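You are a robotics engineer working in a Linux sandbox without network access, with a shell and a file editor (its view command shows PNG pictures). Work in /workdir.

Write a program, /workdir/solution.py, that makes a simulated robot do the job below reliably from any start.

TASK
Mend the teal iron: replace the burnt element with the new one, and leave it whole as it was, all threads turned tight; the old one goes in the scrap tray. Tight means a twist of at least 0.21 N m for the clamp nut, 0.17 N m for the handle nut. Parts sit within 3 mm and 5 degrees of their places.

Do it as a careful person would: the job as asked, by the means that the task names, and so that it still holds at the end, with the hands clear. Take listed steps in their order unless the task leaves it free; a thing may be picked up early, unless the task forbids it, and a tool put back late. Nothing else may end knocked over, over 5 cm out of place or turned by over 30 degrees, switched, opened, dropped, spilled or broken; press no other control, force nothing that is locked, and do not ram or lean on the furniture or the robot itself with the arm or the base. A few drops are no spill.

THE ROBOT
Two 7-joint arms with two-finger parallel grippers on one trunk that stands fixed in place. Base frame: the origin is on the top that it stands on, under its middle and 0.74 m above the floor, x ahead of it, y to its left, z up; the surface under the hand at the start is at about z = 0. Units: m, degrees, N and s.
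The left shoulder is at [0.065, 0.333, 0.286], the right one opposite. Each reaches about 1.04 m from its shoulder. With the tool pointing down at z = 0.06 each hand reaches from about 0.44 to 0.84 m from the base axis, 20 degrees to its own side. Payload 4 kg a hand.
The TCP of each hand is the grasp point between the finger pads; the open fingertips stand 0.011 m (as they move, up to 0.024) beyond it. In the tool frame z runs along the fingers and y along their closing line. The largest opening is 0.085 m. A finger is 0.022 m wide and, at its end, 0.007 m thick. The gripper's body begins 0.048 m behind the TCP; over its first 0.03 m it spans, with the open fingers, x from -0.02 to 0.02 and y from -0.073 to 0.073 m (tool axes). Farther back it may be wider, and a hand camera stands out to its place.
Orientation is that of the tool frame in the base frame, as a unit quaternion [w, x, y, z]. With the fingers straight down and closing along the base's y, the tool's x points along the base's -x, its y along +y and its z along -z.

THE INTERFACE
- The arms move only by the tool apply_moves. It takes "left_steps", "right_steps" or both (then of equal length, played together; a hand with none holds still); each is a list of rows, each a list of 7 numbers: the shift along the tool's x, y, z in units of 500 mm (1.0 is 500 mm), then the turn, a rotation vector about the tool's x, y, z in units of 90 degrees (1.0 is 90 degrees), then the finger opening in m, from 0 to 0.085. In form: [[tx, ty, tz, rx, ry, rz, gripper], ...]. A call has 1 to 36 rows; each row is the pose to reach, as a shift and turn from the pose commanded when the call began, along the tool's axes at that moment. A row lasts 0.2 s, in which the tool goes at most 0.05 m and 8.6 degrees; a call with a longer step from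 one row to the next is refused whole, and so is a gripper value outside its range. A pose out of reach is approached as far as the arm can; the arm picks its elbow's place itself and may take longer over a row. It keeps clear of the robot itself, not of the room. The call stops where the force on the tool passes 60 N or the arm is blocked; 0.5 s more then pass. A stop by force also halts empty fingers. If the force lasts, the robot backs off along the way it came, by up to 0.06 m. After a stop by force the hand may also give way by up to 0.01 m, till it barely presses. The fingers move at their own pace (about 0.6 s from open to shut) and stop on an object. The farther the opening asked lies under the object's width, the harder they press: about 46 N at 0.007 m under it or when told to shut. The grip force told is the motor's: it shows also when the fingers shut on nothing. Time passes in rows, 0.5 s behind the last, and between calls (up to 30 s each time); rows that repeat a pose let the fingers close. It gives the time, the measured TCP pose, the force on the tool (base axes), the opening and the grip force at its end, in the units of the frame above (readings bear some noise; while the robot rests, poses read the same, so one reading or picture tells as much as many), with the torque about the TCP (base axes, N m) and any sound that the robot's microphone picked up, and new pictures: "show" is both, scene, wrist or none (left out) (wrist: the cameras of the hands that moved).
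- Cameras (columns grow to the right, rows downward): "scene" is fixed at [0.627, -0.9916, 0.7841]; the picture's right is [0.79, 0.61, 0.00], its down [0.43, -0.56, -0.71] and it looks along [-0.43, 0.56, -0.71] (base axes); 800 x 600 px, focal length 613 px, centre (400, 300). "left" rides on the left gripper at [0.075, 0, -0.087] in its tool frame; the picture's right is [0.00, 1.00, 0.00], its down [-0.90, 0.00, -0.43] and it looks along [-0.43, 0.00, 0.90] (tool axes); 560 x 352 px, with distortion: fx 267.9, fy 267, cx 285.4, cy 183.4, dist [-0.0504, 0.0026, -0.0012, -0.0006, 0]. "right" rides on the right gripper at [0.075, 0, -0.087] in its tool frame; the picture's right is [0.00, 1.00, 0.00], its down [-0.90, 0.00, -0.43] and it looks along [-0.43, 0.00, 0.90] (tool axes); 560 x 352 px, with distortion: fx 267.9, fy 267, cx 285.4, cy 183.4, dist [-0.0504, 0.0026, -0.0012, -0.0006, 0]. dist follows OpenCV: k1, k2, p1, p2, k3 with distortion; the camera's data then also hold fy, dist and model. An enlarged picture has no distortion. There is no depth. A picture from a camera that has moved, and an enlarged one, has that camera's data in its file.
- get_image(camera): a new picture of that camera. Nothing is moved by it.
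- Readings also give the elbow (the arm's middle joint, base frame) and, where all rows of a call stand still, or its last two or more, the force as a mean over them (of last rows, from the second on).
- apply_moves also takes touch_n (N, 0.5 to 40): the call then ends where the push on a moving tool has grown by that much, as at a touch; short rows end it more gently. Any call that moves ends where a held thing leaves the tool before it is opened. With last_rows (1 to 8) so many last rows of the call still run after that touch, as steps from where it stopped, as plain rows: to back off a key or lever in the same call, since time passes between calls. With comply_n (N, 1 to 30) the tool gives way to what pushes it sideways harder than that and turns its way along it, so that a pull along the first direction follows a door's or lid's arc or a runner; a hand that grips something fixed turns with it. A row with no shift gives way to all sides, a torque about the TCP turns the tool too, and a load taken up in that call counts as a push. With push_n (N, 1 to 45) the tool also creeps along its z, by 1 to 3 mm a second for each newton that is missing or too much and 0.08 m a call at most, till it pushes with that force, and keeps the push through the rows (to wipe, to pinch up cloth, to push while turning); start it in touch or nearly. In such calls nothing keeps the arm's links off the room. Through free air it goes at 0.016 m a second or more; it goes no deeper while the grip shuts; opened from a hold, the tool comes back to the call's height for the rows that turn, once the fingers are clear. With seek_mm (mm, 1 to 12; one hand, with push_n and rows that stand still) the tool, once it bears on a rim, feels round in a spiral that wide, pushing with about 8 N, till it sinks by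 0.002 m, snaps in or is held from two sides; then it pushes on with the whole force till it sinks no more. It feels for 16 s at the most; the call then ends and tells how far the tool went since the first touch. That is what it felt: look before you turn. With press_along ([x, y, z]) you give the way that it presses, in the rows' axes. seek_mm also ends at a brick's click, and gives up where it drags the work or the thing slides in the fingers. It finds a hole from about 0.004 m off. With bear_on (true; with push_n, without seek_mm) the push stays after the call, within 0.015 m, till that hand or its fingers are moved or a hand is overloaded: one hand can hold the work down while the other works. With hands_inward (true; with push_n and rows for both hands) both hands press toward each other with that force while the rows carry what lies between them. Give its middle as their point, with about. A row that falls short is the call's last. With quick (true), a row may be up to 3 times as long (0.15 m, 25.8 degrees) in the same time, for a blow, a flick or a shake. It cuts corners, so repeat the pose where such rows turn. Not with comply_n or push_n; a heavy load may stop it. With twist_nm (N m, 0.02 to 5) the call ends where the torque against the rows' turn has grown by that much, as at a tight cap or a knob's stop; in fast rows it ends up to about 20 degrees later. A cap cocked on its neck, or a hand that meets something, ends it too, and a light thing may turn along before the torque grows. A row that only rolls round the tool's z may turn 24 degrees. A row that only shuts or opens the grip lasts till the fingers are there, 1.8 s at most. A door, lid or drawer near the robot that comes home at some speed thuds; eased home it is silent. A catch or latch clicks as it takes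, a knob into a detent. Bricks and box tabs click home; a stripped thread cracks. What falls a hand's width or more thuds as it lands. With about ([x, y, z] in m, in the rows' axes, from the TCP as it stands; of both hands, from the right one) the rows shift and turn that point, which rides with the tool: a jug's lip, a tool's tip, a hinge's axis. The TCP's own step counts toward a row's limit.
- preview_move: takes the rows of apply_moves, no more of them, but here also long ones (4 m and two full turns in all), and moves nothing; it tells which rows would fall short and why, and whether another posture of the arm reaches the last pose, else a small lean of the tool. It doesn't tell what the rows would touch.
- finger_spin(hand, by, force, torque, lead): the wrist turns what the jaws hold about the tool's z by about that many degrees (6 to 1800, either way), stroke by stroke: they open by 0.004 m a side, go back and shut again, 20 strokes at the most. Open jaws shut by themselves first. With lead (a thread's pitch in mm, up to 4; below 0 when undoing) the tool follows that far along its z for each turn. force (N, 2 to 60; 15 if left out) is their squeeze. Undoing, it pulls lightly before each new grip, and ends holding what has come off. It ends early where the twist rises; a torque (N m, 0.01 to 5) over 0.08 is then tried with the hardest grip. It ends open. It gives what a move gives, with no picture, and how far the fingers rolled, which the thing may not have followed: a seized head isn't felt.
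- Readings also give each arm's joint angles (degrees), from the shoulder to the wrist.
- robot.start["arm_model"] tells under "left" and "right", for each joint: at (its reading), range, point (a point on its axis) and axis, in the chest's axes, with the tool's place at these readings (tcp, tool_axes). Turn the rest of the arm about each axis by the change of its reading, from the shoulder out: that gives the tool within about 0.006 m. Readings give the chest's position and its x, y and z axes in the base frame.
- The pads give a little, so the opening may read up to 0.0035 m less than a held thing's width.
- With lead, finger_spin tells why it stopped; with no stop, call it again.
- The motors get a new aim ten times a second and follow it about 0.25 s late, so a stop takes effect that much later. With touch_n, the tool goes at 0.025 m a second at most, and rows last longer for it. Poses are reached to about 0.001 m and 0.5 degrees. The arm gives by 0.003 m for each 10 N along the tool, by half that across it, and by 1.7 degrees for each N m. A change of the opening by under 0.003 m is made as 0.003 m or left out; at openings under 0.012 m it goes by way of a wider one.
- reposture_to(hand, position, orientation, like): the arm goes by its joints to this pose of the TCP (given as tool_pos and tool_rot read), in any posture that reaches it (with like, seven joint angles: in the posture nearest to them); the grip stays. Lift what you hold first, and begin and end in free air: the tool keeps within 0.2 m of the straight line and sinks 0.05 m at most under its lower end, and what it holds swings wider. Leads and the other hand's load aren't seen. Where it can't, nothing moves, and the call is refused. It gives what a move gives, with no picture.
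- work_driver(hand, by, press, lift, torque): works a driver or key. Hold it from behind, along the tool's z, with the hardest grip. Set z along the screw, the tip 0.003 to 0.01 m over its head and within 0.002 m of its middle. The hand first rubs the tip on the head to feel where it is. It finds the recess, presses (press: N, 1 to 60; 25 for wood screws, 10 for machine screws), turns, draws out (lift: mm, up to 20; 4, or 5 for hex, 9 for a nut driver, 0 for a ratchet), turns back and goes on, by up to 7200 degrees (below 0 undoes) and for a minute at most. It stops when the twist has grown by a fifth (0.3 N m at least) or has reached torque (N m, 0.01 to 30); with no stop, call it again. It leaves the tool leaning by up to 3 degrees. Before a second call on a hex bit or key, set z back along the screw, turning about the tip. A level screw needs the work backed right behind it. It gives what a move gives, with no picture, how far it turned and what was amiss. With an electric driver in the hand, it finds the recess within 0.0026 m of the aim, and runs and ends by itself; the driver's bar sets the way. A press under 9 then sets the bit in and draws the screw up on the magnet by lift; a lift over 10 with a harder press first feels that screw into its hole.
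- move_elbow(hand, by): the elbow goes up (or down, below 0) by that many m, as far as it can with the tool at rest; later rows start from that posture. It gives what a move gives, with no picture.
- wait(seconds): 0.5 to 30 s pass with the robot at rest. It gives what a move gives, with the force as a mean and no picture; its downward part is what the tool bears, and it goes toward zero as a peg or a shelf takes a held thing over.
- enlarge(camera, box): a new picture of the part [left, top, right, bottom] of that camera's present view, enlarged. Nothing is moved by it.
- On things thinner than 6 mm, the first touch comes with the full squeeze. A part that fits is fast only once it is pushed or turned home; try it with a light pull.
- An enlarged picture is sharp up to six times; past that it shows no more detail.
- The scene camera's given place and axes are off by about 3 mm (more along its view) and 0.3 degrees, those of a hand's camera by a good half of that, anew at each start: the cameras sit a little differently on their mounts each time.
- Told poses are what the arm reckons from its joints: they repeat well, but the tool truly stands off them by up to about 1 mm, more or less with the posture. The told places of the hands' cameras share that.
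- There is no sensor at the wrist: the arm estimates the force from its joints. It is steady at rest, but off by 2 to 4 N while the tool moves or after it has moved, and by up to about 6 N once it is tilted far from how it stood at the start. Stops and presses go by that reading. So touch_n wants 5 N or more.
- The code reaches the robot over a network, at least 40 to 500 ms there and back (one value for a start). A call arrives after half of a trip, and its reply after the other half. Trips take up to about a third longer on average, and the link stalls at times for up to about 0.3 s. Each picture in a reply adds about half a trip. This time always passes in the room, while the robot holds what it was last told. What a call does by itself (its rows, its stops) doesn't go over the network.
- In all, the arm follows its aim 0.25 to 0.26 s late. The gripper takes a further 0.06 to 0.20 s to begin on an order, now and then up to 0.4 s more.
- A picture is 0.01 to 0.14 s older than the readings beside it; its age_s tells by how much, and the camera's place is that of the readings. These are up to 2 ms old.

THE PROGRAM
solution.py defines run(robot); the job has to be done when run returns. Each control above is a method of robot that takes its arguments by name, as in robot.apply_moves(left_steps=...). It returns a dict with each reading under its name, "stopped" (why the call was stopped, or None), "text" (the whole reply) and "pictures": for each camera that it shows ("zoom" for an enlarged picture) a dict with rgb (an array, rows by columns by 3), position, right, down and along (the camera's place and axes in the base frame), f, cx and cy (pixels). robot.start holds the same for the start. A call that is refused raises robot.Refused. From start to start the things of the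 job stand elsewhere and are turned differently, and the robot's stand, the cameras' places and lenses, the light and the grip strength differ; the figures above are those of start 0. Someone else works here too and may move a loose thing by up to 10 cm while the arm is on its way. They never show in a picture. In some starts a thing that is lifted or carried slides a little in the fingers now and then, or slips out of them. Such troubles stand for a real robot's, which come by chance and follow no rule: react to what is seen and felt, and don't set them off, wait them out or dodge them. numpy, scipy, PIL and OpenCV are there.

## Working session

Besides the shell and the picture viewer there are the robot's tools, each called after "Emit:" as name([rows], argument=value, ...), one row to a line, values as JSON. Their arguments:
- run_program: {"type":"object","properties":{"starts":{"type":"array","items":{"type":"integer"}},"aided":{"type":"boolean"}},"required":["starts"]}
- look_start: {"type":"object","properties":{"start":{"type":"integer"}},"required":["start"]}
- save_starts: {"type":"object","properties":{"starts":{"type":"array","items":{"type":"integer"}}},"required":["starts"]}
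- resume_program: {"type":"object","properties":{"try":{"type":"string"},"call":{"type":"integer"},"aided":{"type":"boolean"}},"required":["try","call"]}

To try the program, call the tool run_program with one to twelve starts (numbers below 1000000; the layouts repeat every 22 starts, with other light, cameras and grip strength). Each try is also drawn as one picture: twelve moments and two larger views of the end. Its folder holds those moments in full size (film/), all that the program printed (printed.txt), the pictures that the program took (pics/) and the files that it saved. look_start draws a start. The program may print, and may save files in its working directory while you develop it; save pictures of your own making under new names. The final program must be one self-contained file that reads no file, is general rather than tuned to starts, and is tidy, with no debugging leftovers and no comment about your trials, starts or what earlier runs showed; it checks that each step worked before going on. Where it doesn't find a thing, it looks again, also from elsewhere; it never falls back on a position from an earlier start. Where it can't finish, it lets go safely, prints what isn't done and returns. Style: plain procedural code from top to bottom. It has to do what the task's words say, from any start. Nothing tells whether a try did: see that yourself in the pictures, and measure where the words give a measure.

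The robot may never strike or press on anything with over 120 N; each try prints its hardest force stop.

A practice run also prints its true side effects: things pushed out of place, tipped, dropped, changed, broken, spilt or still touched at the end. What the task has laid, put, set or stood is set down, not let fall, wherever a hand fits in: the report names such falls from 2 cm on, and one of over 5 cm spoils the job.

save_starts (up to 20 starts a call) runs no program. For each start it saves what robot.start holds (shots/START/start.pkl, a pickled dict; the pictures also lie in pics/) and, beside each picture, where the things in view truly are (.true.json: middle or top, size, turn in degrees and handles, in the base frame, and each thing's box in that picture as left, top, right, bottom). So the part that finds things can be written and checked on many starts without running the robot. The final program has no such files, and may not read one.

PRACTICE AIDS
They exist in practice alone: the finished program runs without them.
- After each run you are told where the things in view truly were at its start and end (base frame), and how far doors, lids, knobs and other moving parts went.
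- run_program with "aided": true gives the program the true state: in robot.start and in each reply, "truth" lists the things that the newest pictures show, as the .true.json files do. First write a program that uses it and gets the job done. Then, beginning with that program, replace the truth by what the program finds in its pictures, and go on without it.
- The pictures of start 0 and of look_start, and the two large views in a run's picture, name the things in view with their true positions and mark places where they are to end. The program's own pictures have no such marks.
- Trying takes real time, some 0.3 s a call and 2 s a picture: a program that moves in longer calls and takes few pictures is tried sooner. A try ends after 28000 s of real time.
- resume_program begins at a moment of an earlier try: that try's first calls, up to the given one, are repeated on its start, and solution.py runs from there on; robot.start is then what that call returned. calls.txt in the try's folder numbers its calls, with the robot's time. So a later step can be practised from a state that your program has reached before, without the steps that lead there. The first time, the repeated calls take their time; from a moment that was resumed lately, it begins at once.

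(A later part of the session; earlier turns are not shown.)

```bash
cd /workdir && cat src/a_kin.py src/d_move.py
```

```text
"""Mend the teal iron: take it apart, swap the element, and put it together again.

Lengths are in m and angles in degrees, but for joint angles (radians). A pose is a 4 x 4 matrix or, where it
is to be interpolated, the six numbers x, y, z, yaw, pitch, roll. A part's own frame has its origin in the
middle of its bottom face, x toward the iron's tip and z up.
"""
import itertools
import time

import cv2
import numpy as np
from scipy.spatial import cKDTree
from scipy.spatial.transform import Rotation

HANDS = ('left', 'right')
OTHER = {'left': 'right', 'right': 'left'}
WRIST = 0.3095      # from the wrist joint to the TCP
WIDE = 0.085        # the largest opening
PATIENCE = 45       # the seconds that one search for a route may take

NOW = {}            # the robot and its latest readings
ARM = {}            # for each hand: its model, what it was last told and what it holds
PLACE = {}          # where each thing is
FITTED = set()      # the parts that are on the iron
SPOT = {}           # the spot on the bench that is kept for each part
WANTED = []         # points of the bench over which a hand has to come down low
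AVOID = []          # points of the bench where something unknown lies
RANDOM = np.random.default_rng(0)


class Trouble(Exception):
    """A step did not work."""


class Dropped(Trouble):
    """A part has left the fingers."""


class Stuck(Trouble):
    """A part does not come off."""


# ---------------------------------------------------------------- poses and kinematics

def matrices(poses):
    poses = np.asarray(poses, float)
    flat = poses.reshape(-1, 6)
    T = np.tile(np.eye(4), (len(flat), 1, 1))
    T[:, :3, :3] = Rotation.from_euler('ZYX', flat[:, 3:], degrees=True).as_matrix()
    T[:, :3, 3] = flat[:, :3]
    return T.reshape(poses.shape[:-1] + (4, 4))


def pose(x=0., y=0., z=0., yaw=0., pitch=0., roll=0.):
    return matrices([x, y, z, yaw, pitch, roll])


def numbers(T, near=(0, 0, 0, 0, 0, 180)):
    """The six numbers of poses, with the angles as close as they go to those of near."""
    near = np.asarray(near, float)[..., 3:]
    angles = np.degrees(np.stack([np.arctan2(T[..., 1, 0], T[..., 0, 0]), -np.arcsin(np.clip(T[..., 2, 0], -1, 1)),
                                  np.arctan2(T[..., 2, 1], T[..., 2, 2])], -1))
    return np.concatenate([T[..., :3, 3], near + wrapped(angles - near)], -1)


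def wrapped(degrees):
    return (degrees + 180) % 360 - 180


def moved(T, points):
    return points @ np.swapaxes(T[..., :3, :3], -1, -2) + T[..., None, :3, 3]


def raised(six, by):
    return six + np.multiply.outer(by, [0, 0, 1, 0, 0, 0])


def apart(A, B):
    """How far the ends of a part at A are from those of one at B."""
    ends = np.array([[0.06, 0, 0], [-0.06, 0, 0], [0, 0, 0.03]])
    return np.linalg.norm(moved(A, ends) - moved(B, ends), axis=1).max()


def hovering(six):
    """The pose above a grip from which the hand looks and comes down."""
    return raised(six, np.maximum(0.06, 0.17 - six[..., 2]))


def read_arm(start, hand):
    """The arm's joints as twists in the base frame."""
    model = start['arm_model'][hand]
    chest, tool = np.eye(4), np.eye(4)
    chest[:3, :3], chest[:3, 3] = np.array(start['chest axes']).T, start['chest position']
    tool[:3, :3], tool[:3, 3] = np.array(model['tool_axes']).T, model['tcp']
    points = np.c_[model['point'], np.ones(7)] @ chest.T
    axes = np.array(model['axis']) @ chest[:3, :3].T
    axes /= np.linalg.norm(axes, axis=1)[:, None]
    twists = np.zeros((7, 4, 4))
    twists[:, :3, :3] = np.cross(np.eye(3), axes[:, None])
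    twists[:, :3, 3] = np.cross(points[:, :3], axes)
    return dict(at=np.radians(model['at']), limits=np.radians(model['range']).T, points=points, axes=axes,
                twists=twists, tool=chest @ tool, shoulder=points[1, :3], side=1 if hand == 'right' else -1)


def forward(hand, q):
    """Tool poses, joint points and joint axes for many postures q."""
    arm = ARM[hand]
    change = (q - arm['at'])[..., None, None]
    links = np.eye(4) + np.sin(change) * arm['twists'] + (1 - np.cos(change)) * (arm['twists'] @ arm['twists'])
    for i in range(1, 7):
        links[:, i] = links[:, i - 1] @ links[:, i]
    points = np.einsum('njab,jb->nja', links[:, :, :3], arm['points'])
    axes = np.einsum('njab,jb->nja', links[:, :, :3, :3], arm['axes'])
    return links[:, 6] @ arm['tool'], points, axes


def inverse(hand, goals, q, rounds, fixed=()):
    """The postures that reach the goals from q with the least joint motion, as the robot's do, and their misses."""
    for _ in range(rounds):
        T, points, axes = forward(hand, q)
        turn = np.cross(T[:, :3, :3], goals[:, :3, :3], axis=1).sum(2) / 2
        miss = np.c_[goals[:, :3, 3] - T[:, :3, 3], 0.3 * turn]
        J = np.concatenate([np.cross(axes, T[:, None, :3, 3] - points), 0.3 * axes], 2)
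        J[:, list(fixed)] = 0
        step = (J @ np.linalg.solve(J.transpose(0, 2, 1) @ J + 1e-5 * np.eye(6), miss[..., None]))[..., 0]
        q = q + step / np.maximum(1, np.abs(step).max(1) / 0.5)[:, None]
    return q, np.linalg.norm(miss, axis=1) + np.linalg.norm(T[:, :3, :3] - goals[:, :3, :3], axis=(1, 2)) / 10


def within_limits(hand, q):
    """Whether the postures keep off the joints' ends, with the elbow well bent and not far behind the shoulder."""
    low, high = ARM[hand]['limits'] + np.radians([[3, 3, 3, 10, 3, 3, 4], [-3, -3, -3, -0.7, -3, -3, -4]])
    return ((q > low) & (q < high)).all(-1) & (q[..., 1] > -0.3)


def within_reach(hand, T, spare=0.):
    span = np.linalg.norm(T[..., :3, 3] - WRIST * T[..., :3, 2] - ARM[hand]['shoulder'], axis=-1)
    return (span > 0.24 + spare) & (span < 0.732 - spare)


def postures(hand, goals, swings):
    """For each goal and each swing of the upper arm, the posture with the elbow above the wrist."""
    arm = ARM[hand]
    swing = np.tile(np.radians(swings), len(goals))
    goals = np.repeat(goals, len(swings), axis=0)
    away = goals[:, :3, 3] - WRIST * goals[:, :3, 2] - arm['shoulder']
    bearing = np.arctan2(away[:, 1], away[:, 0])
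    q = np.zeros((len(goals), 7)) + [0, 0.5, 0, 1.6, 0, 1.0, 0]
    q[:, 0], q[:, 2] = arm['side'] * bearing + 0.7 * swing, swing
    q[:, 6] = arm['side'] * (np.arctan2(goals[:, 0, 1], -goals[:, 1, 1]) - bearing)
    q = inverse(hand, goals, q, 14, fixed=[2])[0]
    return (q + np.pi) % (2 * np.pi) - np.pi


# ---------------------------------------------------------------- moving

def command(control, **arguments):
    """Call one of the robot's controls and keep its readings."""
    reply = getattr(NOW['robot'], control)(**arguments)
    NOW.update(reply)
    return reply


def tool(hand):
    T = np.eye(4)
    T[:3, :3], T[:3, 3] = Rotation.from_quat(np.roll(NOW[hand + '_tool_rot'], -1)).as_matrix(), NOW[hand + '_tool_pos']
    return T


def follow_hand(hand):
    PLACE[ARM[hand]['part']] = tool(hand) @ np.linalg.inv(ARM[hand]['hold'])


def play(hand, keys, opening=None, **options):
    """Send the poses as rows; tell whether the touch, twist or push that the options ask for ended them."""
    arm = ARM[hand]
    openings = np.broadcast_to(arm['opening'] if opening is None else opening, len(keys))
    for first in range(0, len(keys), 36):
        batch, before = np.array(keys[first:first + 36]), arm['told']
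        T = np.linalg.inv(matrices(before)) @ matrices(batch)
        rows = np.c_[T[:, :3, 3] / 0.5, Rotation.from_matrix(T[:, :3, :3]).as_rotvec(degrees=True) / 90,
                     openings[first:first + 36]]
        reply = command('apply_moves', **{hand + '_steps': rows.tolist()}, **options)
        short = 'out of reach' in reply['text']
        arm.update(told=batch[-1], opening=rows[-1, 6])
        if "row's line" in reply['text']:
            way, gone = batch[-1] - before, NOW[hand + '_tool_pos'] - before[:3]
            arm['told'] = before + way * (gone @ way[:3]) / (way[:3] @ way[:3] + 1e-12)
        elif reply['stopped'] or short or 'push_n' in options:
            arm['told'] = numbers(tool(hand), batch[len(batch) // 2])
        empty = NOW[hand + '_gripper_width'] < 0.008 or NOW[hand + '_grasp_force'] < 12
        if arm['hold'] is not None and (empty or '(%s hand): the held thing left' % hand in reply['text']):
            follow_hand(hand)
            arm['hold'] = None
            raise Dropped('the %s has slipped out of the fingers' % arm['part'])
        if 'left the tool' in reply['text'] and not options:
            return glide(hand, keys[-1:], opening=openings[-1])
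        if short or reply['stopped'] and not options:
            raise Trouble('the %s hand was stopped: %s' % (hand, reply['stopped'] or 'out of reach'))
        if reply['stopped']:
            return True
    return False


def glide(hand, keys, step=0.025, turn=7, opening=None, **options):
    return play(hand, divided(np.array([[ARM[hand]['told'], *keys]]), step, turn)[0, 1:], opening, **options)


def set_fingers(hand, opening):
    play(hand, [ARM[hand]['told']], opening)


def feel(hand, goal, step=0.02, force=6, near=0.):
    """Go toward a pose till the hand meets something, and give the way that is left.

    Farther off than near, a touch counts only if it is felt twice at the same place."""
    left = np.inf
    while glide(hand, [goal], step, touch_n=force):
        before, left = left, np.linalg.norm((goal - ARM[hand]['told'])[:3])
        if left < near or before - left < 0.0015:
            return left
    return 0.


def push(hand, force, **options):
    """Press straight down with that force."""
    down = matrices(ARM[hand]['told'])[2, :3] * -1
    play(hand, [ARM[hand]['told']] * 5, push_n=force, press_along=down.tolist(), **options)


def swing(hand, goal, halvings=2):
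    """Go straight in the joints to a posture; a long way goes in halves."""
    start, T = joints(hand), forward(hand, goal[None])[0][0]
    try:
        reply = command('reposture_to', hand=hand, position=T[:3, 3].tolist(), like=np.degrees(goal).tolist(),
                        orientation=np.roll(Rotation.from_matrix(T[:3, :3]).as_quat(), 1).tolist())
    except NOW['robot'].Refused as refusal:
        if not halvings:
            raise Trouble('the %s arm finds no way: %s' % (hand, refusal))
        swing(hand, (start + goal) / 2, halvings - 1)
        return swing(hand, goal, halvings - 1)
    ARM[hand]['told'] = numbers(tool(hand) if reply['stopped'] else T)
    if reply['stopped']:
        raise Trouble('the %s arm was stopped: %s' % (hand, reply['stopped']))


def rolled(hand, angle):
    """Turn the last joint alone, if the robot lets it; tell whether it did."""
    try:
        swing(hand, np.r_[joints(hand)[:6], angle], 0)
    except Trouble:
        return False
    return True


def travel(hand, posture):
    """Go to a posture through free air, planning anew wherever the arm has left the planned way."""
    far, way = OTHER[hand], [posture] if np.abs(joints(hand) - posture).max() > 0.03 else []
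    for _ in range(20):
        if not way:
            return
        cloud = eased(hand, obstacles(hand, other=(joints(far), ARM[far]['opening'])))
        if not joint_line_clear(hand, joints(hand), way[0], cloud):
            way = plan_travel(hand, posture, cloud)
        swing(hand, way.pop(0))
    raise Trouble('the %s arm does not get there' % hand)


def rest(hand):
    if np.abs(joints(hand) - ARM[hand]['rest']).max() > 0.2:
        travel(hand, ARM[hand]['rest'])


def begin(route, opening, alone=True):
    """Bring a hand to the first pose of its route, with the other one out of the way."""
    hand = route['hand']
    if alone:
        rest(OTHER[hand])
    travel(hand, route['posture'])
    ARM[hand]['told'] = numbers(matrices(ARM[hand]['told']), route['keys'][0])
    glide(hand, route['keys'][:1], opening=opening)
```

```bash
cd /workdir && sed -n 1,300p src/e_see.py
```

```text
# ---------------------------------------------------------------- seeing

def camera_pose(picture):
    T = np.eye(4)
    T[:3] = np.array([picture[key] for key in ('right', 'down', 'along', 'position')]).T
    return T


def pixels(view, points):
    local = moved(np.linalg.inv(view['pose']), points)
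    return local[..., :2] / np.maximum(local[..., 2:], 0.01) * view['f'] + view['centre']


def view_through(picture, T):
    """A camera at T with the lens that took a picture."""
    centre, size = np.array([picture['cx'], picture['cy']]), np.array(picture['rgb'].shape[1::-1])
    return dict(pose=T, f=picture['f'], centre=centre, size=size)


def snapshot(camera, points=None, margin=0.02):
    """An enlarged, and so undistorted, picture of the points, or of all that the camera sees."""
    first = NOW['robot'].start['pictures'][camera]
    view = view_through(first, tool(camera) @ ARM[camera]['mount'] if camera in HANDS else camera_pose(first))
    size = view['size']
    low, high = np.zeros(2), size
    if points is not None:
        seen = pixels(view, (points[:, None] + margin * np.r_[np.eye(3), -np.eye(3)]).reshape(-1, 3))
        low, high = np.clip(seen.min(0), 0, size), np.clip(seen.max(0), 0, size)
    half = size / 2 * max(((high - low) / size).max(), 1 / 6)
    middle = np.clip((low + high) / 2, half, size - half)
    box = np.r_[middle - half, middle + half].round().astype(int).tolist()
    picture = command('enlarge', camera=camera, box=box)['pictures']['zoom']
    T = camera_pose(picture)
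    if camera in HANDS:
        T[:3, 3] += tool(camera)[:3, :3] @ ARM[camera]['shift']
    return dict(view_through(picture, T), camera=camera, rgb=picture['rgb'], screens=screens())


def screens():
    """What may hide an edge from a camera: the hands and the parts, each with its pose, prisms and margin."""
    found = [(name, T, LOOKS[name][0], 0.0008) for name, T in PLACE.items() if name in SEAT or name == 'sole']
    for hand in HANDS:
        prisms = [(slab(a[0], b[0], (b[1] - a[1]) / 2, v=(a[1] + b[1]) / 2)[::10], a[2], b[2])
                  for a, b in hand_boxes(NOW[hand + '_gripper_width'])[:7]]
        found.append((hand, tool(hand), prisms, 0.0005))
    return found


def rim(outline, z, step=0.0025):
    """An edge round an outline, as rows of a point and the edge's direction there."""
    points, directions = spaced(outline, step)
    return np.c_[at_height(points, z), at_height(directions, 0)]


def hole(radius, u, z, v=0.):
    return rim(disc(radius, u, v), z, 0.0012)


def line(a, b, step=0.0025):
    way = np.subtract(b, a)
    points = np.linspace(a, b, int(np.linalg.norm(way) / step) + 3)[1:-1]
    return np.c_[points, np.tile(way / np.linalg.norm(way), (len(points), 1))]


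def walls(outline):
    """The outward normals of an outline's sides, and the corners at which they begin."""
    sides = np.roll(outline, -1, 0) - outline
    real = np.linalg.norm(sides, axis=1) > 1e-6
    return sides[real, ::-1] * [1, -1] / np.linalg.norm(sides[real], axis=1)[:, None], outline[real]


def shaded(eye, points, prisms, margin):
    """Which points lie behind any of the prisms, grown by the margin, as seen from the eye."""
    behind = np.zeros(len(points), bool)
    for outline, bottom, top in prisms:
        normals, starts = walls(outline)
        levels = np.r_[(normals * starts).sum(1), -bottom, top] + margin
        normals = np.r_[at_height(normals, 0), [[0, 0, -1], [0, 0, 1]]]
        a, b = normals @ eye - levels, points @ normals.T - levels
        crossing = a / (a - b + 1e-12)
        enters = np.where(a > 0, np.where(b < 0, crossing, 2), 0).max(1)
        behind |= enters < np.where((a <= 0) & (b > 0), crossing, 1).min(1)
    return behind


def edges(name, eye):
    """The edges of a thing that an eye sees, all in the thing's own frame."""
    prisms, marks = LOOKS[name]
    found = list(marks)
    for outline, bottom, top in prisms:
        normals, starts = walls(outline)
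        facing = ((eye[:2] - starts) * normals).sum(1) > 0
        found += [line([*corner, bottom], [*corner, top]) for corner in starts[facing != np.roll(facing, 1)]]
    found = np.concatenate(found)
    return found[~shaded(eye, found[:, :3], prisms, -0.0002)]


def edges_in(view, name, T):
    """The edges of a thing at T that are in the picture and behind nothing else."""
    eye = view['pose'][None, :3, 3]
    found = edges(name, moved(np.linalg.inv(T), eye)[0])
    points = moved(T, found[:, :3])
    at = pixels(view, points)
    shown = ((at > 3) & (at < view['size'] - 4)).all(1)
    for other, frame, prisms, margin in view['screens']:
        if other != name and (name in SKIN or other in HANDS):
            back = np.linalg.inv(frame)
            shown[shown] = ~shaded(moved(back, eye)[0], moved(back, points[shown]), prisms, margin)
    return found[shown]


def slopes(view, blur):
    """For each pixel, how strong an edge passes there and its doubled angle's cosine and sine times that."""
    blur = 2 ** (round(2 * np.log2(np.clip(blur, 0.7, 8))) / 2)
    if blur not in view:
        image = cv2.GaussianBlur(np.sqrt(view['rgb'].astype(np.float32) / 255 + 0.02), (0, 0), blur)
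        x, y = (cv2.Sobel(image, -1, *way) * (blur * 0.31) for way in ((1, 0), (0, 1)))
        view[blur] = np.stack([x * x + y * y, x * x - y * y, 2 * x * y], -1).mean(2)
    return view[blur]


def drawn(view, found, T):
    """Where edges show in a picture for each pose T, and their normals there."""
    at = pixels(view, moved(T, found[:, :3]))
    along = pixels(view, moved(T, found[:, :3] + 0.001 * found[:, 3:])) - at
    return at, along[..., ::-1] * [1, -1] / (np.linalg.norm(along, axis=-1, keepdims=True) + 1e-9)


def across(field, at, normal):
    """The strength of the picture's edges at those pixels, and how much of it lies across the normals."""
    at = at.astype(np.float32).reshape(-1, *at.shape[-2:])
    total, cosine, sine = np.moveaxis(cv2.remap(field, at, None, cv2.INTER_LINEAR), -1, 0)
    return total, cosine * (normal[..., 0] ** 2 - normal[..., 1] ** 2) + sine * 2 * normal[..., 0] * normal[..., 1]


def pixel_size(view, T):
    return np.linalg.norm(T[:3, 3] - view['pose'][:3, 3]) / view['f']


def support(view, found, T, blur):
    """For each pose T, the sum of how well the picture bears out each edge point: 1 at best, 0 by chance."""
    field = slopes(view, blur / pixel_size(view, T[len(T) // 2]))
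    sums = []
    for some in np.array_split(T, len(T) // 2000 + 1):
        total, agreeing = across(field, *drawn(view, found, some))
        sums.append((agreeing / (total + FAINT ** 2)).sum(1))
    return np.concatenate(sums)


def refine(views, name, T, spread, reach, frame=None):
    """Draw a thing's pose onto the edges that lie within reach; spread tells how freely, along the frame's axes."""
    frame = pose(*T[:3, 3]) if frame is None else frame
    back, change = np.linalg.inv(frame) @ T, np.zeros(6)
    for reach in np.geomspace(reach, 0.0005, 7):
        poses = frame @ matrices((change + 0.01 * np.eye(7, 6, -1)) * spread) @ back
        rows, wants = [np.eye(6)], [-change]
        for view in views:
            found = edges_in(view, name, poses[0])
            if len(found):
                size = pixel_size(view, poses[0])
                at, normal = drawn(view, found, poses)
                width = max(reach / size, 1.5)
                offsets = np.linspace(-1.5 * width, 1.5 * width, 41)
                field = slopes(view, max(width / 4, 0.00015 / size))
                agreeing = across(field, at[0] + offsets[:, None, None] * normal[0], normal[0])[1]
                strength = np.sqrt(np.maximum(agreeing, 0))
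                peak = (strength >= np.roll(strength, 1, 0)) & (strength >= np.roll(strength, -1, 0))
                worth = (peak * strength / (strength + FAINT) * np.exp(-(offsets[:, None] / width) ** 2))[1:-1]
                weight = worth.max(0) * size / max(0.0005, size)
                rows.append(weight[:, None] * ((at[1:] - at[0]) * normal[0]).sum(2).T / 0.01)
                wants.append(weight * offsets[1:-1][worth.argmax(0)])
        change += np.linalg.lstsq(np.concatenate(rows), np.concatenate(wants), rcond=None)[0]
    return frame @ matrices(change * spread) @ back


def merit(views, name, T):
    """How well the pictures bear out a thing at T; the less of it they show, the less that can be."""
    found = [edges_in(view, name, T) for view in views]
    total = sum(support(view, some, T[None], 0.0003)[0] for view, some in zip(views, found) if len(some))
    return total / (sum(map(len, found)) + sum(map(len, LOOKS[name][1])) / 20)


def looks(prisms, *marks):
    """A thing's prisms and its edges: their rims, and the marks."""
    return prisms, [rim(outline, z) for outline, bottom, top in prisms for z in (bottom, top)] + list(marks)


def stacked(*names):
    """The looks of parts as they sit on the iron."""
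    prisms, marks = [], []
    for name in names:
        shift = SEAT[name][:3, 3] if name in SEAT else np.zeros(3)
        prisms += [(outline + shift[:2], bottom + shift[2], top + shift[2]) for outline, bottom, top in LOOKS[name][0]]
        marks += [mark + np.r_[shift, 0, 0, 0] for mark in LOOKS[name][1]]
    return prisms, marks


# How freely a fit moves a thing that lies on the level, hangs level, lies askew or has slid in the fingers.
LEVEL = np.array([0.003, 0.003, 0, 2, 0, 0])
HANGING = np.array([0.003, 0.003, 0.002, 2, 0, 0])
ASKEW = np.array([0.005, 0.005, 0.005, 5, 5, 5])
SLID = np.array([0.002, 0.001, 0.002, 1, 2, 0.5])
FAINT = 0.025       # the contrast at which an edge counts half
BAR = slab(-0.074, 0.074, 0.0144, 0.0125)
NUT_LOOKS = looks([(disc(0.01195), 0.004, 0.014), (disc(0.0073), 0, 0.003)], hole(0.0037, 0, 0.014), hole(0.003, 0, 0))
ELEMENT_LOOKS = looks(ELEMENT, hole(0.0038, -STUD, 0.003), hole(0.0038, STUD, 0.003), hole(0.00485, 0, 0.003),
                      hole(0.0028, -0.0765, 0.023, 0.01), hole(0.0028, -0.0765, 0.023, -0.01))
LOOKS = {
    'rear nut': NUT_LOOKS, 'front nut': NUT_LOOKS, 'burnt element': ELEMENT_LOOKS, 'new element': ELEMENT_LOOKS,
    'handle': ([(BAR, 0.04, 0.0572)] + [(disc(0.0128, u), 0.004, 0.04) for u in (-STUD, STUD)]
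               + [(disc(0.0158, u), 0, 0.003) for u in (-STUD, STUD)],
               [rim(BAR, 0.04), rim(BAR, 0.0572)] + [hole(0.00445, u, z) for u in (-STUD, STUD) for z in (0, 0.058)]
               + [rim(disc(0.0158, u), 0.0005, 0.0018) for u in (-STUD, STUD)]),
    'knob': looks([(disc(0.0177), 0, 0.014)], hole(0.0035, 0, 0)),
    'hood': ([(SOLIDS['hood'][0][0], 0, 0.002), (boat(-0.088, 0.104, 0.05), 0.002, 0.028), SOLIDS['hood'][1]],
             [rim(SOLIDS['hood'][0][0], 0.001, 0.005), *(rim(SOLIDS['hood'][1][0], z) for z in (0.046, 0.034)),
              hole(0.0043, -STUD, 0.046), hole(0.0043, STUD, 0.046), hole(0.0054, 0, 0.046)]),
    'clamp nut': looks([(disc(0.01347), 0.005, 0.013), (disc(0.0088), 0, 0.003)],
                       hole(0.0049, 0, 0.013), hole(0.004, 0, 0)),
    'plate': looks(SOLIDS['plate'], hole(0.0041, -STUD, 0.011), hole(0.0041, STUD, 0.011), hole(0.0051, 0, 0.011)),
    'sole': ([SOLIDS['sole'][0], (disc(0.0025), 0.016, SPINDLE_TOP), *SOLIDS['sole'][2:]],
             [rim(boat(-0.0935, 0.1152, 0.0557), 0.016), rim(disc(0.0018), SPINDLE_TOP, 0.0007),
              rim(disc(0.00185, -STUD), STUD_TOP, 0.0005), rim(disc(0.00185, STUD), STUD_TOP, 0.0005)]),
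    'jig': looks([(slab(-0.1215, 0.13, 0.08), 0, 0.008)]),
    'tray': looks([(slab(-0.107, 0.107, 0.057, 0.012), 0, 0.022)]),
    'leaflet': ([], [line(a, b, 0.006) for a, b in zip(LEAFLET, np.roll(LEAFLET, 1, 0))]),
}
LOOKS['nuts'] = stacked('rear nut', 'front nut')
LOOKS['iron'] = stacked('jig', 'hood', 'handle', 'rear nut', 'front nut')


def on_end(name, T):
    """Whether a part is round and stands on one end, so that it looks the same however it is turned."""
    return name in ROUND and abs(T[2, 2]) > 0.85


def around(name, T, reach, turn, step):
    """A grid of a thing's poses, shifted and turned from T in the level."""
    spans = (reach, step), (0 if on_end(name, T) else turn, step * (4000 if name in ROUND else 800))
    shifts, yaws = (np.arange(-(span // by), span // by + 1) * by for span, by in spans)
    poses = np.tile(matrices(np.outer(yaws, [0, 0, 0, 1, 0, 0])) @ T, (len(shifts), len(shifts), 1, 1, 1))
    poses[..., :3, 3] = T[:3, 3] + np.stack(np.meshgrid(shifts, shifts, [0]), -1)
    return poses.reshape(-1, 4, 4)


def likeliest(view, found, poses, blur, count, gap=0.):
    """A few of the poses, all well apart, that a picture bears out best; the worst are sifted out on few edges."""
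    at = pixels(view, poses[:, :3, 3])
    poses = poses[((at > -0.2 * view['size']) & (at < 1.2 * view['size'])).all(1)]
    for points, kept in ((24, 6000), (150, 400)):
        if len(poses) and len(found):
            poses = poses[np.argsort(-support(view, found[::len(found) // points + 1], poses, blur))[:kept]]
    best = []
    for T in poses:
        if len(best) < count and all(apart(T, other) > max(4 * blur, gap) for other in best):
            best.append(T)
    return best


def best_fit(views, name, poses):
    return max(((merit(views, name, T), T) for T in poses), key=lambda fit: fit[0], default=(0, None))


def fitted(view, name, T, reach=0.006, turn=4, spread=LEVEL):
    """The pose near T that fits a picture best, and how well."""
    step = max(reach / 6, 0.0005)
    starts = likeliest(view, edges_in(view, name, T), around(name, T, reach, turn, step), step / 2, 2)
    spread = spread * [1, 1, 1, 0 if on_end(name, T) else 4 if name in ROUND else 1, 1, 1]
    return best_fit([view], name, [refine([view], name, start, spread, 2 * step) for start in starts] or [T])


def fitted_in_air(view, name, T, height, reach, turn, spread):
    """The same for a thing that may also be higher or lower by about that height."""
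    poses = [fitted(view, name, pose(z=z) @ T, reach, turn, spread)[1] for z in (-height, 0, height)]
    return best_fit([view], name, poses)


def fitted_in_hand(view, name, T):
    """The same for a held part, which may have slid along the pads or swung between them."""
    level = fitted_in_air(view, name, T, 0.002, 0.003, 1, HANGING)
    frame, slides = tool(view['camera']), np.arange(-0.012, 0.0121, 0.001)
    grid = np.stack(np.meshgrid(slides, [0], slides, [0], np.arange(-12, 13, 1.5), [0]), -1).reshape(-1, 6)
    starts = likeliest(view, edges_in(view, name, T), frame @ matrices(grid) @ np.linalg.inv(frame) @ T, 0.0006, 3)
    slid = best_fit([view], name, [refine([view], name, start, SLID, 0.002, frame) for start in starts])
    return slid if slid[0] > level[0] + 0.08 else level


def landed(name, poses):
    """A round part's poses, raised onto whatever lies under them, but for the parts that are too narrow to rest on."""
    heights, free = np.zeros(len(poses)), np.ones(len(poses), bool)
    for other in {*SEAT, 'sole', 'jig'} - {name}:
        if other in TUMBLING:
            free &= cKDTree(moved(PLACE[other], SKIN[other])[:, :2]).query(poses[:, :2, 3])[0] > 0.009
            continue
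        local = moved(np.linalg.inv(PLACE[other]), poses[:, :3, 3])[:, :2]
        for outline, _, top in LOOKS[other][0]:
            normals, starts = walls(outline)
            under = (local @ normals.T < (normals * starts).sum(1)).all(1)
            heights[under] = np.maximum(heights[under], PLACE[other][2, 3] + top)
```

```bash
cd /workdir && sed -n 300,560p src/e_see.py
```

```text
            heights[under] = np.maximum(heights[under], PLACE[other][2, 3] + top)
    poses[:, 2, 3] += heights
    return poses[free]


def searched(view, name, T, reach, turn=180):
    """Some poses within reach of T, and lying as it does, at which a picture may show a thing."""
    found = edges(name, moved(np.linalg.inv(T), T[None, :3, 3] + [0, 0, 2])[0])
    if name in ROUND:
        return likeliest(view, found, landed(name, around(name, T, reach, 0, 0.003)), 0.0015, 10, 0.015)
    return likeliest(view, found, around(name, T, reach, turn, 0.005), 0.0025, 4)


def teal_mask(view):
    red, green, blue = np.moveaxis(cv2.GaussianBlur(view['rgb'].astype(np.float32), (0, 0), 1), -1, 0)
    return ((green > 1.25 * red + 4) & (blue > 0.6 * green) & (blue < 1.2 * green)).astype(np.uint8)


def iron_in(view):
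    """The pose of the whole iron on its jig that a picture bears out best, and how well."""
    spots = np.stack(np.meshgrid(np.arange(-0.3, 0.95, 0.008), np.arange(-0.95, 0.95, 0.008), [0]), -1)[:, :, 0]
    bar, teal, scored = at_height([[u, 0] for u in np.linspace(-0.04, 0.04, 5)], 0.113), teal_mask(view), []
    for yaw in range(0, 360, 8):
        seen = (pixels(view, spots + point).astype(np.float32) for point in moved(pose(yaw=yaw), bar))
        some = spots[sum(cv2.remap(teal, at, None, cv2.INTER_NEAREST) for at in seen) >= 4]
        for cell in np.unique(some // 0.2, axis=0):
            poses = matrices([[*spot, yaw, 0, 0] for spot in some[(some // 0.2 == cell).all(1)]])
            found = edges('iron', moved(np.linalg.inv(poses[0]), view['pose'][None, :3, 3])[0])[::4]
            scores = support(view, found, poses, 0.003) / len(found)
            scored.append((scores.max(), poses[scores.argmax()]))
    starts = [T for _, T in sorted(scored, key=lambda fit: -fit[0])[:6]]
    return best_fit([view], 'iron', [refine([view], 'iron', T, LEVEL * 4, 0.008) for T in starts])


# ---------------------------------------------------------------- finding the things

def note(name, T):
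    """Keep a thing's pose; the parts on the iron go along with its sole."""
    for part in FITTED if name == 'sole' else ():
        PLACE[part] = T @ np.linalg.inv(PLACE['sole']) @ PLACE[part]
    PLACE[name] = T


def close_up(hand, name, T):
    return snapshot(hand, moved(T, SKIN[name]))


def sighted(name, hand):
    """Look at a thing where it should be; tell whether it is there, and note just how it lies.

    A part that sits on both studs is placed best by them."""
    if name not in ROUND and at_home(name):
        PLACE[name] = seat(name)
        name = 'sole'
    view = close_up(hand, name, PLACE[name])
    score, T = fitted(view, name, PLACE[name], *((0.003, 1.5) if name == 'sole' else ()))
    if score < (0.2 if name == 'sole' else 0.36):
        return False
    note(name, T)
    return True


def check_hold(hand):
    """Look at how a part hangs in the fingers; tell whether it has slid there."""
    follow_hand(hand)
    name = ARM[hand]['part']
    if name in ROUND:
        return False
    before = PLACE[name]
    score, T = fitted_in_hand(close_up(hand, name, before), name, before)
    if score > 0.36:
        PLACE[name], ARM[hand]['hold'] = T, np.linalg.inv(T) @ tool(hand)
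    return score <= 0.36 or apart(before, T) > 0.0045


def tray_stays(hand):
    """Whether the tray stands where it did, unless what the hand holds hides it."""
    before = PLACE['tray']
    if len(edges_in(close_up(hand, 'tray', before), 'tray', before)) < 80:
        return True
    return sighted('tray', hand) and apart(before, PLACE['tray']) < 0.005


def element_clings(hand):
    """Whether the burnt element has come up with the plate."""
    name, rise = 'burnt element', PLACE['plate'][2, 3] - SEAT['plate'][2, 3]
    view = close_up(hand, name, PLACE[name])
    lying, lifted = (fitted(view, name, pose(z=z) @ PLACE[name], 0.003, 1, HANGING)[0] for z in (0, rise))
    return lifted > lying


def lookouts(point):
    """Points of the bench, first the one given, and a wide picture of each from above."""
    others = moved(PLACE['jig'], at_height([[0.16, 0], [-0.16, 0], [0, 0.14], [0.2, 0.2], [-0.2, 0.2], [0, -0.1]], 0))
    others = sorted(others, key=lambda other: np.linalg.norm(other - point))
    for count, spot in enumerate([point] * 3 + others):
        routes = (plan_view(hand, spot, far, 120 * count) for far in (0.4, 0.34, 0.48) for hand in by_reach(spot))
        route = next(filter(None, routes), None)
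        if route:
            begin(route, WIDE)
            yield spot, snapshot(route['hand'])


def resting(name, spot, thorough):
    """The ways in which a thing may lie at a spot: on the bench, or else up on something."""
    yaw = numbers(PLACE[name])[3]
    if name not in SEAT:
        return [pose(*spot[:2], 0, yaw)]
    rolls = (0, 90, 180) if name == 'handle' else (0,)
    heights = (0, 0.02, 0.046, 0.075) if thorough and name not in ROUND else (0,)
    return [pose(*spot[:2], z, yaw) @ lying(name, roll) for roll in rolls for z in heights]


def tipped(view, name, T):
    """Poses that a picture shows much as it does T, but with the thing tipped one way or another."""
    pivot = pose(z=SKIN[name][:, 2].max() - 0.009)
    ray = (view['pose'] - T @ pivot)[:3, 3]
    rolls = range(0, 360, 20) if name == 'handle' else (0, 12, -12, 25, -25)
    for pitch, roll in itertools.product((0, 8, -8), rolls):
        U = T @ pivot @ pose(roll=-numbers(T)[5]) @ pose(pitch=pitch, roll=roll) @ np.linalg.inv(pivot)
        sunk = moved(T, SKIN[name])[:, 2].min() - moved(U, SKIN[name])[:, 2].min()
        yield pose(*ray * sunk / ray[2]) @ U


def rolled_over(view, name, T):
    """The fits of a round part near T: upright, upside down and, if it is low down, on its side in every direction."""
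    half, floor = pose(z=SOLIDS[name][0][2] / 2), moved(T, SKIN[name])[:, 2].min()
    ways = [(0, 0), (0, 180)] + [(yaw, 90) for yaw in range(0, 360, 30) if floor < 0.012]
    poses = [pose(z=floor, yaw=yaw + numbers(T)[3]) @ lying(name, roll) for yaw, roll in ways]
    return [fitted(view, name, pose(*(T @ half - U @ half)[:2, 3]) @ U, 0.009, 16) for U in poses]


def supported(name, T):
    """Whether a part at T lies flat on the bench or touches something that props it up."""
    points = moved(T, SKIN[name])
    others = np.concatenate([moved(U, SKIN[other]) for other, U in PLACE.items() if other != name])
    flat = np.abs(T[2, :3]).max() > 0.996 and points[:, 2].min() < 0.004
    return flat or cKDTree(others).query(points)[0].min() < 0.01


def settled(view, name, T):
    """The pose near T that fits a picture best, and how well: a level one, unless the thing clearly lies askew."""
    if name in ROUND:
        return max(rolled_over(view, name, T), key=lambda fit: fit[0])
    level = fitted(view, name, T)
    if name not in SEAT:
        return level
    askew = [fitted(view, name, U, 0.012, 2, ASKEW) for U in tipped(view, name, level[1])]
    askew = [(score - (0.06 if supported(name, U) else 0.2), U) for score, U in askew if apart(U, level[1]) > 0.005]
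    return max([level, *askew], key=lambda fit: fit[0])


def examine(name):
    """Look at a loose round part from three sides, to be sure which way round it lies."""
    T = PLACE[name]
    views = (close_up(view['camera'], name, T) for _, view in itertools.islice(lookouts(T[:3, 3]), 3))
    ways = list(zip(*[rolled_over(view, name, T) for view in views]))
    scores = [np.mean([score for score, _ in fits]) for fits in ways]
    scores[1] *= 1.07       # a bottom has all the edges of a top and more, so one that fits about as well is one
    PLACE[name] = max(ways[np.argmax(scores)], key=lambda fit: fit[0])[1]


def sightings(name, spot, view, thorough):
    """The best fits of a thing round a spot that a wide picture shows, each made in a close-up."""
    rough = [T for way in resting(name, spot, thorough) for T in searched(view, name, way, 0.16)]
    fits = [fitted(view, name, pose(z=TRAY_FLOOR * (name in SEAT and in_tray(name, T))) @ T) for T in rough]
    for _, T in sorted(fits, key=lambda fit: -fit[0])[:3 if name in ROUND else 2]:
        yield settled(close_up(view['camera'], name, T), name, T)
    if name in SEAT and np.linalg.norm((spot - PLACE['sole'][:3, 3])[:2]) < 0.1:
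        score, T = fitted(close_up(view['camera'], name, seat(name)), name, seat(name), 0.003, 1.5, HANGING)
        yield score + 0.12, T


def locate(name):
    """Search the bench for a thing; the longer that takes, the poorer a fit will do."""
    score, T = 0, None
    for count, (spot, view) in enumerate(lookouts(PLACE[name][:3, 3] * [1, 1, 0])):
        score, T = max([(score, T), *sightings(name, spot, view, count > 0)], key=lambda fit: fit[0])
        if score > 0.54 - 0.025 * count:
            break
    if score < 0.36:
        raise Trouble('the %s is nowhere to be seen' % name)
    note(name, T @ pose(yaw=180 * (name == 'handle' and T[:3, 0] @ PLACE[name][:3, 0] < 0)))
    if name in SEAT:
        (FITTED.add if over_iron(name, PLACE[name]) else FITTED.discard)(name)
    if name in ROUND and name not in FITTED:
        examine(name)


def find_iron():
    """Look for the iron with every camera, and then as each wrist rolls round."""
    rolling = itertools.product(HANDS, (-2.4, -0.8, 0.8, 2.4))
    for camera, roll in [('scene', None), ('left', None), ('right', None), *rolling]:
        if roll:
            rolled(camera, roll)
        score, T = iron_in(snapshot(camera))
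        if score > 0.41:
            return T
    raise Trouble('the iron is nowhere to be seen')


def find_leaflet():
    """Look for the leaflet that stands between the iron and the wall."""
    guess, views, starts = PLACE['jig'] @ pose(0, 0.3), [], []
    from_hands = (view for _, view in lookouts((guess @ pose(0, -0.1, 0.12))[:3, 3]))
    for view in itertools.chain([snapshot('scene')], from_hands):
        views.append(view)
        starts += searched(view, 'leaflet', guess, 0.16, 24)
        score, T = best_fit(views, 'leaflet', [refine(views, 'leaflet', T, LEVEL * 4, 0.008) for T in starts])
        if score > 0.5 - 0.04 * len(views):
            return T
    raise Trouble('the leaflet is nowhere to be seen')


def calibrate(hand):
    """Find how far a hand's camera sits from where it is told, by looking at the nuts as the wrist rolls."""
    top = PLACE['sole'] @ pose(z=STUD_TOP)
    options = [[numbers(top @ pose(0, 0, 0, yaw, lean, 180) @ pose(z=-0.09))]
               for lean in range(0, 55, 9) for yaw in range(0, 360, 20)]
    for _ in range(6):
        found = first_clear(hand, options, WIDE, obstacles(hand))
        if not found:
            break
        begin(dict(hand=hand, posture=found[1], keys=options[found[0]]), WIDE)
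        note('sole', fitted(snapshot(hand), 'iron', PLACE['sole'], 0.03)[1])
        options, posture, sights = options[found[0] + 3:], joints(hand), []
        for roll in np.linspace(-2.5, 2.5, 6) * (1 if posture[6] < 0 else -1):
            q = np.r_[posture[:6], roll]
            if joint_line_clear(hand, joints(hand), q, obstacles(hand)) and rolled(hand, roll):
                view = snapshot(hand, moved(PLACE['sole'], at_height([[-STUD, 0], [STUD, 0]], STUD_TOP)), 0.03)
                score, T = fitted_in_air(view, 'nuts', PLACE['sole'], 0.004, 0.012, 2, HANGING * 2)
                if score > 0.4:
                    sights.append((tool(hand)[:3, :3], T))
        if len(sights) > 2:
            terms = np.concatenate([np.c_[-turn, np.eye(3, 2)] for turn, _ in sights])
            seen = np.concatenate([T[:3, 3] for _, T in sights])
            answer = np.linalg.lstsq(terms, seen, rcond=None)[0]
            if np.abs(terms @ answer - seen).max() < 0.002:
                ARM[hand]['shift'] += answer[:3]
                note('sole', pose(*answer[3:], 0, np.mean([numbers(T, numbers(top))[3] for _, T in sights])))
                return
    raise Trouble('the %s camera gets no clear sight of the nuts' % hand)


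def survey():
    """Find the iron and all that stands round it."""
    PLACE['sole'] = PLACE['jig'] = PLACE['kits'] = PLACE['backdrop'] = find_iron()
    for name in list(SEAT)[:-1]:
        PLACE[name] = PLACE['sole'] @ SEAT[name]
        FITTED.add(name)
    for hand in HANDS:
        ARM[hand]['rest'] = rest_posture(hand)
    for hand in HANDS:
        rest(hand)
    PLACE['leaflet'] = find_leaflet()
    for hand in by_reach(PLACE['sole'][:3, 3])[::-1]:
        calibrate(hand)
    PLACE['jig'] = PLACE['kits'] = PLACE['backdrop'] = PLACE['sole']
    for name, along in (('tray', -0.2), ('new element', 0.2)):
        PLACE[name] = PLACE['jig'] @ pose(along)
        locate(name)
```

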